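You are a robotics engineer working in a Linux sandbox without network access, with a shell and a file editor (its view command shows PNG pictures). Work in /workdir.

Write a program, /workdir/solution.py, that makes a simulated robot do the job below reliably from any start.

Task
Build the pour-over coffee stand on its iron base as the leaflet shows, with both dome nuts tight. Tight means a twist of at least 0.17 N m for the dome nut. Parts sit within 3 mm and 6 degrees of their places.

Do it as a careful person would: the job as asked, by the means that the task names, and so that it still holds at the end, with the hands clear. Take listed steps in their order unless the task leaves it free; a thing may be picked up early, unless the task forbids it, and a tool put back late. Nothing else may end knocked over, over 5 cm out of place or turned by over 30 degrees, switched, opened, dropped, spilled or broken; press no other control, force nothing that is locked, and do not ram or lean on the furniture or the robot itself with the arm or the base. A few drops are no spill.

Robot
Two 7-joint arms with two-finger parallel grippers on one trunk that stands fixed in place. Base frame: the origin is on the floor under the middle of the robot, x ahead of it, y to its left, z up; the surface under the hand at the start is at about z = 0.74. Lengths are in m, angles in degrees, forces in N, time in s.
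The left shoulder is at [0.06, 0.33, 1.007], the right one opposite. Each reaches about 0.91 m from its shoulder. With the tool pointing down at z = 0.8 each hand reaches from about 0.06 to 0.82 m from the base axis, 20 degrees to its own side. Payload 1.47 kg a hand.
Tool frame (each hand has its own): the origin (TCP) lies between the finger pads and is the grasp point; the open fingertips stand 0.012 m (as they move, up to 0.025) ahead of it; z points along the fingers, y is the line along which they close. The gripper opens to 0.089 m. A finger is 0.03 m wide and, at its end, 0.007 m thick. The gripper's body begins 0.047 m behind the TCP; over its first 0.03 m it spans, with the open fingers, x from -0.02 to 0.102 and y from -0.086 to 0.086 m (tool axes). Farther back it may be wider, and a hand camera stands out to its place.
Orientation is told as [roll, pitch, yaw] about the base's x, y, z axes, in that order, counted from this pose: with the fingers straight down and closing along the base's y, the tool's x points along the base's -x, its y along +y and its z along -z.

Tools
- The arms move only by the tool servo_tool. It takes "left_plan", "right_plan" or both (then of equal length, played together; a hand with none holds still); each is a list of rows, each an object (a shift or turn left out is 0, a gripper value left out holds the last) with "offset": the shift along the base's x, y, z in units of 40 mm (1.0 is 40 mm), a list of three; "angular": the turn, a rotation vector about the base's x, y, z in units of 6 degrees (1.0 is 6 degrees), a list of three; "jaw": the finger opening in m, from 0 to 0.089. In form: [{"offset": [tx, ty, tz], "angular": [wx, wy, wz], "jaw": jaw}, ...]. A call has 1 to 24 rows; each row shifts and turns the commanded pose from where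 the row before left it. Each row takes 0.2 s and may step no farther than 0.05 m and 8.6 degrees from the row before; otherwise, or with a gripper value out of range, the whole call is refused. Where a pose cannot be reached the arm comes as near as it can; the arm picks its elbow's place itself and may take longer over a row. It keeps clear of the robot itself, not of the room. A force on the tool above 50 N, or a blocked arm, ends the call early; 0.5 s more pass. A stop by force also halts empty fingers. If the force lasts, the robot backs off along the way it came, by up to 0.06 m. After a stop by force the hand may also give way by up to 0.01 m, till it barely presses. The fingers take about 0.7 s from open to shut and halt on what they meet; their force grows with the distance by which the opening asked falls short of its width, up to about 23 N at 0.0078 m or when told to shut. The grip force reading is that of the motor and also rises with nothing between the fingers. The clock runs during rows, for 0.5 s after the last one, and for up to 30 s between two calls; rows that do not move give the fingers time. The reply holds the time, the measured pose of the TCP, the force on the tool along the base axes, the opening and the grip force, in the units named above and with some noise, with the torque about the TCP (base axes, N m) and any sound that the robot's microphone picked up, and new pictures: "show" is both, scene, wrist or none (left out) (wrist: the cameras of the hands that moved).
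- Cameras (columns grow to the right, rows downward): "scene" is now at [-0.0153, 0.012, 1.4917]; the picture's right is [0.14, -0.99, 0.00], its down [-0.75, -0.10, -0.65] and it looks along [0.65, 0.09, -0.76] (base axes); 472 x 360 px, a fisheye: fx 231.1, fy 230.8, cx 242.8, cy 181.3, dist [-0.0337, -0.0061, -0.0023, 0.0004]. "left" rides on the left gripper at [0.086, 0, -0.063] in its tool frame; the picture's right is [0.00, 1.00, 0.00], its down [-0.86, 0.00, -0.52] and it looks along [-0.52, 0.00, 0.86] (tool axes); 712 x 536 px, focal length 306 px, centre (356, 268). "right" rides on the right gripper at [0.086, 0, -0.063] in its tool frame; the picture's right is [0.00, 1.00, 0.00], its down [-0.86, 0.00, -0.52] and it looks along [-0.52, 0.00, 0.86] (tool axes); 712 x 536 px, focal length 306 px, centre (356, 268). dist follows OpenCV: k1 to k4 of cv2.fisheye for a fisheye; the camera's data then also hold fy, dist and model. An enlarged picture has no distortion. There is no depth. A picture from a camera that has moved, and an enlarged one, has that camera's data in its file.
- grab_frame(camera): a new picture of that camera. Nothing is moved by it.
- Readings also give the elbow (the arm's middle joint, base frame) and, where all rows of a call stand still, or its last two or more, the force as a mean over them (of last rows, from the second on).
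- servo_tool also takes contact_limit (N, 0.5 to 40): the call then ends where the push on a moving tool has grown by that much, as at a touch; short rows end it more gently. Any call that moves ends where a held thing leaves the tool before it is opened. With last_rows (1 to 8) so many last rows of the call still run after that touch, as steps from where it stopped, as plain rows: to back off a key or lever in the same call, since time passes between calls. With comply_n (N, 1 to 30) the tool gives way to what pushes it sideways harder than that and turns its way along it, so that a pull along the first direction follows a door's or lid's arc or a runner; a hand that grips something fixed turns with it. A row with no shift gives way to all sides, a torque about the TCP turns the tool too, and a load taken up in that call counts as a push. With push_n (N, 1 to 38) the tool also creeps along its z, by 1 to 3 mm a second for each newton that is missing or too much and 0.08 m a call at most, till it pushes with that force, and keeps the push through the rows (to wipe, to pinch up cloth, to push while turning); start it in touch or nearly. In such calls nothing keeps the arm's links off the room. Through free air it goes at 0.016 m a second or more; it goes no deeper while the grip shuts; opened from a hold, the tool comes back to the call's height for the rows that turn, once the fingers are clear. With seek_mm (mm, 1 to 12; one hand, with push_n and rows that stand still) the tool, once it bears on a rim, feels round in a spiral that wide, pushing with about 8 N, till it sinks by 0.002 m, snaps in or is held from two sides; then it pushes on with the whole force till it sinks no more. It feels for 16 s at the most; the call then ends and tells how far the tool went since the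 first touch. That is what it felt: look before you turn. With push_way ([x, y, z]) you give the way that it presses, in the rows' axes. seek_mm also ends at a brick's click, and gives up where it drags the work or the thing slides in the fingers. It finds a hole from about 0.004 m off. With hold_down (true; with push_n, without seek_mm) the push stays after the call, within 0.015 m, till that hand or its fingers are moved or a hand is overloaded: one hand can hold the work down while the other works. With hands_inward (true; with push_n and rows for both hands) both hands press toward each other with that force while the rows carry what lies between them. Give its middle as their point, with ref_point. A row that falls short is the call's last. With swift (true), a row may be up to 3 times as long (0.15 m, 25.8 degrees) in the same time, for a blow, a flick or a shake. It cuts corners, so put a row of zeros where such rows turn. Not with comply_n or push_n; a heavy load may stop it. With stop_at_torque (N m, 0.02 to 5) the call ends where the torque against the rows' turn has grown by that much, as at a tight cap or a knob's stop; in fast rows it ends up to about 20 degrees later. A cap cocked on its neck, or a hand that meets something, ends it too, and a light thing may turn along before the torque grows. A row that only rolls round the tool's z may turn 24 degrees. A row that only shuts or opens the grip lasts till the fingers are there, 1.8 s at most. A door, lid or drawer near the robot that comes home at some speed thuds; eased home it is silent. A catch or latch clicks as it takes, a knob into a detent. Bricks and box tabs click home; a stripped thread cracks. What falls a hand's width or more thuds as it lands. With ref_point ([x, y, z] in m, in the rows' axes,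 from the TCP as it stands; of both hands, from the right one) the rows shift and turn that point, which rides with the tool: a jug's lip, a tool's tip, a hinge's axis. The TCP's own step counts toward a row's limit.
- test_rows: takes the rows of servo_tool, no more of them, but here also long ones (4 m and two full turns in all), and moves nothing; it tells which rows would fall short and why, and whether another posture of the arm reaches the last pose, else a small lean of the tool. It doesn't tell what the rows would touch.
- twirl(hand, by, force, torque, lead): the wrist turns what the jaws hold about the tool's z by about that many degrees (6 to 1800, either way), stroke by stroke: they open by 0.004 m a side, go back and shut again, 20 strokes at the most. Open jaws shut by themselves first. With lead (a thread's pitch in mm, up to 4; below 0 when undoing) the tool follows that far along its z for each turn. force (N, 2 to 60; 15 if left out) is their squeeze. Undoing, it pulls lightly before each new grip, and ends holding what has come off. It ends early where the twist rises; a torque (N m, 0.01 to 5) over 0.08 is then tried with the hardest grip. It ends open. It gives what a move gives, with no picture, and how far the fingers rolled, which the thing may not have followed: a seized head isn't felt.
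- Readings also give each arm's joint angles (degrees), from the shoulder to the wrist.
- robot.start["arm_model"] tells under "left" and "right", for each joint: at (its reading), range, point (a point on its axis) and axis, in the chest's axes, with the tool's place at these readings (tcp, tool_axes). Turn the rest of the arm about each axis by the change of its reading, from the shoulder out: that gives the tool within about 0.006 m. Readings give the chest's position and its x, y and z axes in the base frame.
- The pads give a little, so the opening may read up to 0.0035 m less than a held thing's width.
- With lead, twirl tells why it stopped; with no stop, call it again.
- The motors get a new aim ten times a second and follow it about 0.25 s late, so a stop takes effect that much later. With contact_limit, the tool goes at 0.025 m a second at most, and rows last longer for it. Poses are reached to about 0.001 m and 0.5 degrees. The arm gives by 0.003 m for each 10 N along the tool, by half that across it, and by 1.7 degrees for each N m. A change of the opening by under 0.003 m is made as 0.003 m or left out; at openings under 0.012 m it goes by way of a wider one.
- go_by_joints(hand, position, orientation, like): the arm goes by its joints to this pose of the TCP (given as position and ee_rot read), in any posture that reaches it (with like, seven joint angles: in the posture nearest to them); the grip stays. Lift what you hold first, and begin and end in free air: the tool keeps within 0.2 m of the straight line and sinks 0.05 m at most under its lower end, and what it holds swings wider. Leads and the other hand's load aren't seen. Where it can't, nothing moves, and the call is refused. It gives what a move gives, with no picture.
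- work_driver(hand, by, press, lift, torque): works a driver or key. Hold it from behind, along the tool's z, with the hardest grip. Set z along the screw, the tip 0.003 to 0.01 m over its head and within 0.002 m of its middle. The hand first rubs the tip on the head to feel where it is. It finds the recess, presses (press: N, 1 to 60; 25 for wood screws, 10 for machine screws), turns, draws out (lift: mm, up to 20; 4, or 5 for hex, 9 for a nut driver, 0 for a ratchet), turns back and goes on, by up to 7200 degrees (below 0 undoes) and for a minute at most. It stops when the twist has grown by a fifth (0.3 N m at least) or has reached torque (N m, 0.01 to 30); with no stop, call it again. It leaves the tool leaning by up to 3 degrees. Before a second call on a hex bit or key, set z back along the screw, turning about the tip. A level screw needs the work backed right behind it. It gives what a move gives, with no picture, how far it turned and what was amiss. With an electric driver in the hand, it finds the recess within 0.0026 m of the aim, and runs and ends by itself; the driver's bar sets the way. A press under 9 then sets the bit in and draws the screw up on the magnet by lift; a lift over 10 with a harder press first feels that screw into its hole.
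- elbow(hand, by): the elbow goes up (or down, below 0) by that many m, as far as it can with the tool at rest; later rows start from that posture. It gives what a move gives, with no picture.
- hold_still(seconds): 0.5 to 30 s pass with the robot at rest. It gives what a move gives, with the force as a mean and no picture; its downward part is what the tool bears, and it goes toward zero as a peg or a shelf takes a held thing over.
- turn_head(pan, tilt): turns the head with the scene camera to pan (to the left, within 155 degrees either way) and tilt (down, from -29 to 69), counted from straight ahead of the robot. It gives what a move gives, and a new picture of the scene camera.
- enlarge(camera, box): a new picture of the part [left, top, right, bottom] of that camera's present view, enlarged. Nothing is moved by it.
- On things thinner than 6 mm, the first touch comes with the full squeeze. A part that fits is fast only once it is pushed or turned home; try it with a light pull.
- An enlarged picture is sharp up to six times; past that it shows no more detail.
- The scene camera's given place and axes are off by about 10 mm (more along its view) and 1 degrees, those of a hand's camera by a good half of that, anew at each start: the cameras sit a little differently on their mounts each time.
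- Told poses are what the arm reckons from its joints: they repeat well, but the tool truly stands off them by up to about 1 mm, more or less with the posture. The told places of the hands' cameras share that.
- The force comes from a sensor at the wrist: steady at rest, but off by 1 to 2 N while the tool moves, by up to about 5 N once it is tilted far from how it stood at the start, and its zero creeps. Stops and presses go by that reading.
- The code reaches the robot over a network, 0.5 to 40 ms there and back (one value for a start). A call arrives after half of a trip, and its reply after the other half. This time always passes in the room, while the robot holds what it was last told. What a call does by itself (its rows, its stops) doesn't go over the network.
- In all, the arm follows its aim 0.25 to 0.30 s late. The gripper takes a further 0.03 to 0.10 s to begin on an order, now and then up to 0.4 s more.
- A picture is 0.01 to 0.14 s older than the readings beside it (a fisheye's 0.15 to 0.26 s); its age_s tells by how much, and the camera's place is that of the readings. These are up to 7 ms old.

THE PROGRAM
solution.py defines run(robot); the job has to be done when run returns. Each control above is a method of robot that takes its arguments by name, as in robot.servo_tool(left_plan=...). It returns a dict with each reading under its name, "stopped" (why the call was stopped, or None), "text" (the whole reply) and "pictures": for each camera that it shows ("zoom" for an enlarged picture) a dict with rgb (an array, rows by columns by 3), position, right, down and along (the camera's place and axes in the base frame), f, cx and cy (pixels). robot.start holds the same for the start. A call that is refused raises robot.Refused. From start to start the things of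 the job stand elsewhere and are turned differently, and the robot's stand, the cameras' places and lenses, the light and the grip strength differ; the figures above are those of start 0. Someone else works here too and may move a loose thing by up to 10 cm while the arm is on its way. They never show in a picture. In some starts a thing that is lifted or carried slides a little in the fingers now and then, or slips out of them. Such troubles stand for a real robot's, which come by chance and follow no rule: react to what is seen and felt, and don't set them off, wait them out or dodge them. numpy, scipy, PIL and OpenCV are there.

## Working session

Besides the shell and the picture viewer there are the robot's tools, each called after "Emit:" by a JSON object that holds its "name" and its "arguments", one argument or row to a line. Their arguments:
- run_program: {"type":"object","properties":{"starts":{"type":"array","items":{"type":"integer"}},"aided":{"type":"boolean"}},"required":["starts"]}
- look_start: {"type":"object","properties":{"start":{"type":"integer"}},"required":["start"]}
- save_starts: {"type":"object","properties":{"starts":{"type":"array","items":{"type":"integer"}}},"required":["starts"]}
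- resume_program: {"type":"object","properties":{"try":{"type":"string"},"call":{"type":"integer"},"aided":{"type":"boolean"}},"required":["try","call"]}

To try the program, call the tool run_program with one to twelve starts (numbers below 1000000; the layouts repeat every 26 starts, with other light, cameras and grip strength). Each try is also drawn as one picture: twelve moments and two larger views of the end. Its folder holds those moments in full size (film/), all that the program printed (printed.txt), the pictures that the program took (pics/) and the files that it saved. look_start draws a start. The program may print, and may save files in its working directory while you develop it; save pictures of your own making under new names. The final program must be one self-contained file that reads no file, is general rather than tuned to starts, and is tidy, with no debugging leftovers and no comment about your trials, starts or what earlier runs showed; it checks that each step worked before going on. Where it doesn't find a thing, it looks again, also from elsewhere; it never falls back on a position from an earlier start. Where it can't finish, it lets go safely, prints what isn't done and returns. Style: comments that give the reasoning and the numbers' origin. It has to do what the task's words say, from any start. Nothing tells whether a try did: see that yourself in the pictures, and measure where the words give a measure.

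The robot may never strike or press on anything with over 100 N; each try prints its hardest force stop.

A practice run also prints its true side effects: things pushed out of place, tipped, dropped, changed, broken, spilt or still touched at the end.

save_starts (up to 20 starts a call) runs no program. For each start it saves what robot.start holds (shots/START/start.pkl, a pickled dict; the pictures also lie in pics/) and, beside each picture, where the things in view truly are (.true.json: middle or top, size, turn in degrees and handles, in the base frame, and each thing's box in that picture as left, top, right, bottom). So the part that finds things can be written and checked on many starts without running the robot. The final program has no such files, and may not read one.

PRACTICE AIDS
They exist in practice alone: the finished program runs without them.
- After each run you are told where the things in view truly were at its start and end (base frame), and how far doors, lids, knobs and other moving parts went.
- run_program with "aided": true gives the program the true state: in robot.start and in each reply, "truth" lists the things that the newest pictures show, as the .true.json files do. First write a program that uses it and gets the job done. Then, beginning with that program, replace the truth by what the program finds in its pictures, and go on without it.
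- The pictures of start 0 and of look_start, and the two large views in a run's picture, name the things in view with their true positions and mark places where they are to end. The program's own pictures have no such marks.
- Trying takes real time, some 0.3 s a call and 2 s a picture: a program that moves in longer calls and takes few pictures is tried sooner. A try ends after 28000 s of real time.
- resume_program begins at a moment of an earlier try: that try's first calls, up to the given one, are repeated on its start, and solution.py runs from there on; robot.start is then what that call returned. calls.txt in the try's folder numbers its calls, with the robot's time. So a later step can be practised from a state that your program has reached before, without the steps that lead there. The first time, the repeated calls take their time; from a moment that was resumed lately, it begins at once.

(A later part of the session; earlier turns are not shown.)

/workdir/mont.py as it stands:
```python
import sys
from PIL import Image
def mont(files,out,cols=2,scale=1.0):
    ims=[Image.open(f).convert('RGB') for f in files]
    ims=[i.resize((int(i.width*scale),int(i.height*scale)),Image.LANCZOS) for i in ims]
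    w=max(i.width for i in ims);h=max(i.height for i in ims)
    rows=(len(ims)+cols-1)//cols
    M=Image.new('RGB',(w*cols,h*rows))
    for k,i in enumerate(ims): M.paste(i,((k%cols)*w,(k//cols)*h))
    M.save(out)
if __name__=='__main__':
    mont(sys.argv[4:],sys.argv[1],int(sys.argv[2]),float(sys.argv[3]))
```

```bash
cd /workdir && sed -n 385,447p runs/078_start831036/calls.txt | awk '{printf "%s:%s:%s ", $1,$2,substr($4,1,5)}'; echo; ls runs/078_start831036/pics | grep -v json | tail -45 | tr '\n' ' '; cat runs/078_start831036/printed.txt; cat src/z_dev.py | head -60
```

```text
385:805.3:servo 386:806.9:servo 387:808.6:servo 388:808.6:grab_ 389:809.8:servo 390:811.6:servo 391:812.5:servo 392:813.6:servo 393:814.8:servo 394:814.8:grab_ 395:816.2:servo 396:821.2:servo 397:822.0:servo 398:823.1:servo 399:824.2:servo 400:825.0:servo 401:825.9:servo 402:829.8:go_by 403:830.6:servo 404:832.1:servo 405:832.1:grab_ 406:832.2:enlar 407:837.8:go_by 408:838.5:servo 409:839.4:servo 410:839.4:grab_ 411:839.5:enlar 412:843.0:go_by 413:843.8:servo 414:843.8:grab_ 415:846.0:servo 416:846.0:grab_ 417:846.0:enlar 418:846.8:servo 419:848.2:servo 420:849.9:servo 421:849.9:grab_ 422:851.1:servo 423:852.8:servo 424:854.9:servo 425:857.6:servo 426:858.8:servo 427:858.8:grab_ 428:860.0:servo 429:865.3:servo 430:870.7:servo 431:871.5:servo 432:872.6:servo 433:873.8:servo 434:874.5:servo 435:875.5:servo 436:879.4:go_by 437:880.2:servo 438:881.7:servo 439:881.7:grab_ 440:881.8:enlar 441:887.3:go_by 442:888.0:servo 443:889.0:servo 444:889.0:grab_ 445:889.0:enlar 446:892.4:go_by 447:893.1:servo 
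298_left.png 302_left.png 306_left.png 310_left.png 314_left.png 319_left.png 325_right.png 329_right.png 333_right.png 337_right.png 341_right.png 346_right.png 352_left.png 353_zoom.png 357_left.png 363_left.png 364_zoom.png 387_left.png 388_zoom.png 391_left.png 393_left.png 394_zoom.png 398_left.png 404_left.png 416_left.png 417_zoom.png 421_left.png 422_zoom.png 428_right.png 429_zoom.png 433_right.png 439_right.png 451_right.png 452_zoom.png 456_right.png 457_zoom.png 460_right.png 462_right.png 463_zoom.png 467_right.png 473_right.png 486_right.png 487_zoom.png 491_right.png 492_zoom.png Fitting the nut: a part slipped out of the left hand.
Fitting the dripper: the dripper does not sit right.
The stand is built.

# ================= DEV TAIL (not part of the program) =================
import sys,pickle,traceback,time as _time
_log=None; _n=[0]; _shots=[]; _truth={}
def D(*a): print(*a,file=_log); _log.flush()
def _fmt(T): return '(%.1f %.1f %.1f) yaw %.1f lean %.1f'%(*(T[:3,3]*1e3),heading(T[:3,0]),lean(T))
_fit=fit
def fit(shape,guess,views,*a,**k):
    r=_fit(shape,guess,views,*a,**k)
    who=sys._getframe(1).f_code.co_name
    if who not in('sightings','refine_mount','<listcomp>') and _log:
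        name=next((n for n,s in SHAPES.items() if s is shape),'?'); _n[0]+=1
        D('  fit#%d %s/%s %s v%s sup %.2f n %d moved %s'%(_n[0],sys._getframe(2).f_code.co_name,who,name,[getattr(v,'id',-1) for v in views],r.support,r.count,np.round((r.pose-guess)[:3,3]*1e3,1)),_fmt(r.pose))
        _fits.append((_n[0],name,shape if name=='?' else None,guess,[getattr(v,'id',-1) for v in views],a,dict(k,free=[np.packbits(v.free) for v in views] if len(views)<4 else None),r.pose))
    return r
_fits=[]
_look=Arm.look
def _lk(self,*a,**k):
    v=_look(self,*a,**k); v.id=len(_shots); _shots.append(dict(side=self.side,png=cv2.imencode('.jpg',v.rgb[...,::-1],[cv2.IMWRITE_JPEG_QUALITY,97,cv2.IMWRITE_JPEG_SAMPLING_FACTOR,cv2.IMWRITE_JPEG_SAMPLING_FACTOR_444])[1],pose=v.pose,f=v.f,centre=v.centre,tool=v.tool,opening=v.opening,wood=self.wood)); return v
_mount=View.mount
def _mt(self,eye):
    _mount(self,eye)
    if hasattr(self,'id'): _shots[self.id]['pose']=self.pose
View.mount=_mt
_dev=View.develop
def _dv(self,wood):
    _dev(self,wood)
    if hasattr(self,'id'): _shots[self.id]['wood']=wood
View.develop=_dv
Arm.look=_lk
class _Spy:
    def __init__(s,r): s.r=r; s.start=r.start; s.Refused=r.Refused; s.n=0
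    def __getattr__(s,name):
        def f(**k):
            r=getattr(s.r,name)(**k); s.n+=1
            s.truth=r.get('truth') or []
            if name in('grab_frame','enlarge'): return r
            side='left' if 'left_plan' in k or k.get('hand')=='left' else 'right'
            opt={a:b for a,b in k.items() if not a.endswith('_plan') and a not in('position','orientation','like','hand')}
            if side+'_position' in r:
                known=('time:','left_','right_','chest','head pan','left joints allow','right joints allow')
                extra=[l for l in r['text'].split('\n') if not l.startswith(known)]
                fr=sys._getframe(1); names=[]
                while fr and len(names)<3:
                    if fr.f_code.co_name not in('servo','follow','go'): names.append(fr.f_code.co_name)
                    fr=fr.f_back
                D('%d t%.0f %s %s %s'%(s.n,r['time'],side[0].upper(),'<'.join(names[:2]),opt or ''),np.round(np.array(r[side+'_position'])*1e3,1).tolist(),'F',r[side+'_ft_force'],'T',r[side+'_ft_torque'],'jaw %.1f/%.0f'%(r[side+'_grip_width']*1e3,r[side+'_grip_force']),'q',[int(q) for q in r[side+'_joint angles']],'STOP '+str(r['stopped']).replace('the force on the tool changed by as much as was asked; the commanded pose now lies on the row\'s line, as far along as the tool got','TOUCH') if r['stopped'] else '',[e for e in extra if e!=r['stopped']] or '')
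            else: D(s.n,name,r['text'])
            return r
        return f
def _save():
    out=_shots
    pickle.dump(dict(states=_states,views=out,fits=[(n,name,None if sh is None else [tuple(p) for p in sh],g,ids,a,k,T) for n,name,sh,g,ids,a,k,T in _fits]),open('data.pkl','wb'))
_states=[]; _spy=[None]; _fp=Job.fit_part
def _dump(job):
    th=job.parts+job.fixtures
    return dict(call=_spy[0].n,things=[(t.kind,t.pose.tolist()) for t in th],np=len(job.parts),stand=[th.index(t) for t in job.stand],area=[float(a) for a in job.area],arm=job.arms.index(job.arm),
      arms=[dict(told_eye=a.told_eye.tolist(),table=float(a.table),eye=a.eye.tolist(),aim=a.aim.tolist(),wood=a.wood.tolist()) for a in job.arms])
def _fit_part(self,seat):
    if _skip: return _skip.pop(0)
```

```bash
cd /workdir && P=runs/077_start732009/pics; python3 mont.py tmp/a.png 3 0.6 $P/219_zoom.png $P/230_right.png $P/231_zoom.png $P/241_zoom.png $P/251_zoom.png $P/270_zoom.png $P/349_zoom.png $P/359_right.png $P/360_zoom.png; P=runs/078_start831036/pics; python3 mont.py tmp/b.png 3 0.6 $P/404_left.png $P/417_zoom.png $P/422_zoom.png $P/439_right.png $P/452_zoom.png $P/457_zoom.png
```

```text
(no output)
```

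View /workdir/tmp/a.png

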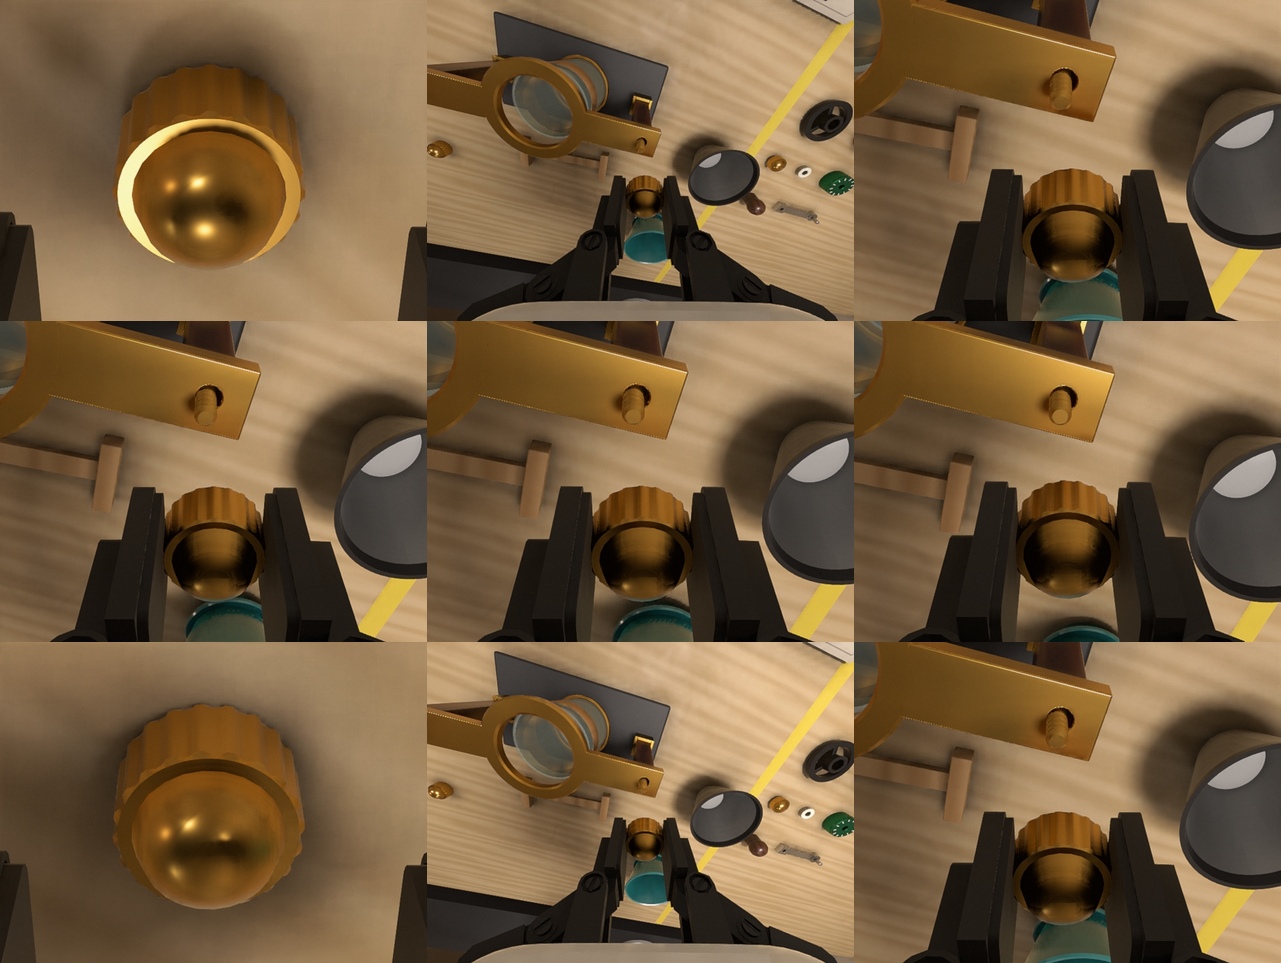

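View /workdir/tmp/b.png

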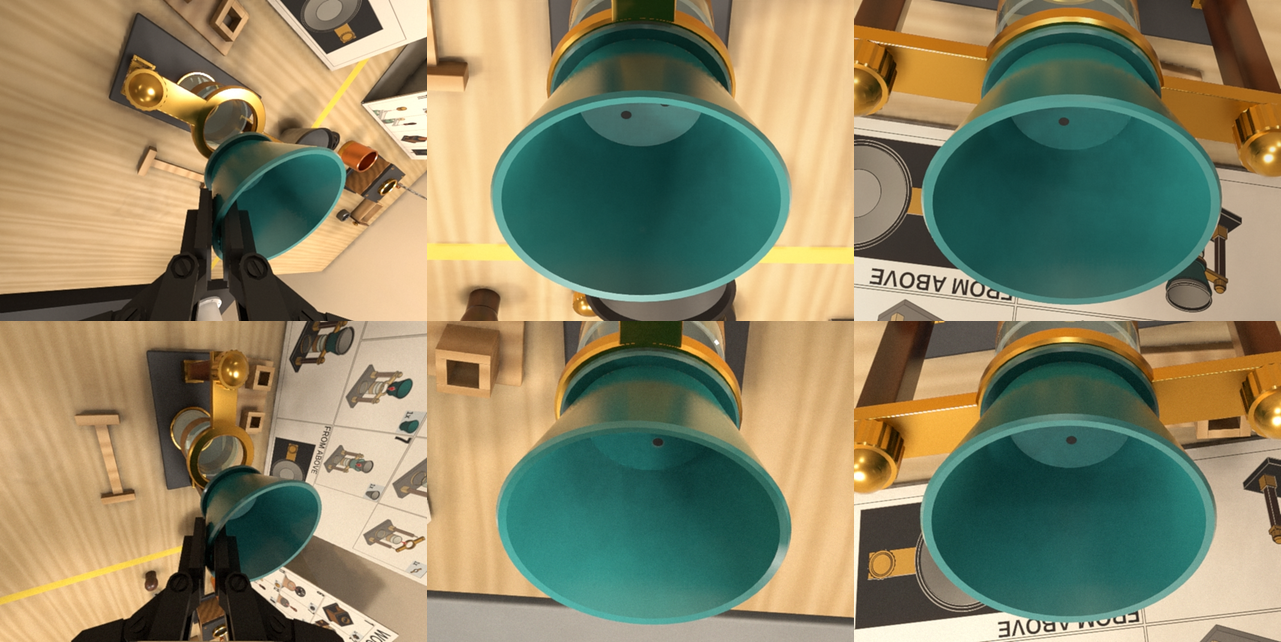

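```bash
cd /workdir && cmp solution.py final_v9.py && for d in runs/071_* runs/076_* runs/077_* runs/078_*; do cmp -s $d/solution.py solution.py && s=same || s=DIFF; echo "$(basename $d) $s | $(tr '\n' ' ' < $d/printed.txt | cut -c1-260)"; done; grep -n -E "\bD\(|_fmt|truth|pickle|open\(|imwrite|np\.(load|save)" solution.py; awk 'length>120' solution.py | wc -l; python3 -m pyflakes solution.py 2>/dev/null | head
```

```text
071_start556464 same | Fitting the nut: the nut is not where it was. The stand is built. 
071_start567157 same | The stand is built. 
071_start578006 same | The stand is built. 
071_start588018 same | Fitting the filter: the filter is not where it was. Fitting the filter: a part slipped out of the right hand. Fitting the filter: no hand can get at the filter and its place. Fitting the filter: no hand can get at the filter and its place. Fitting the filter: 
071_start598030 same | The stand is built. 
071_start608043 same | Fitting the nut: the nut is not where it was. The stand is built. 
071_start618055 same | Fitting the dripper: the dripper is not where it was. The stand is built. 
076_start628067 same | The stand is built. 
076_start638080 same | The stand is built. 
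076_start648092 same | Fitting the nut: a part slipped out of the left hand. The stand is built. 
076_start658104 same | The stand is built. 
076_start668117 same | The stand is built. 
076_start678129 same | Fitting the nut: the nut is not where it was. Fitting the nut: a part slipped out of the right hand. The stand is built. 
076_start688141 same | Fitting the nut: a part slipped out of the left hand. The stand is built. 
077_start710009 same | Fitting the dripper: the dripper is not where it was. The stand is built. 
077_start721009 same | The stand is built. 
077_start732009 same | Fitting the nut: the nut does not go into its place. The stand is built. 
077_start743034 same | Fitting the beaker: the beaker is not where it was. The stand is built. 
077_start754034 same | The stand is built. 
077_start765034 same | Fitting the bridge: a part slipped out of the left hand. The stand is built. 
078_start776035 same | The stand is built. 
078_start787035 same | The stand is built. 
078_start798035 same | Fitting the nut: a part slipped out of the left hand. The stand is built. 
078_start809036 same | The stand is built. 
078_start820036 same | The stand is built. 
078_start831036 same | Fitting the nut: a part slipped out of the left hand. Fitting the dripper: the dripper does not sit right. The stand is built. 
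0
```

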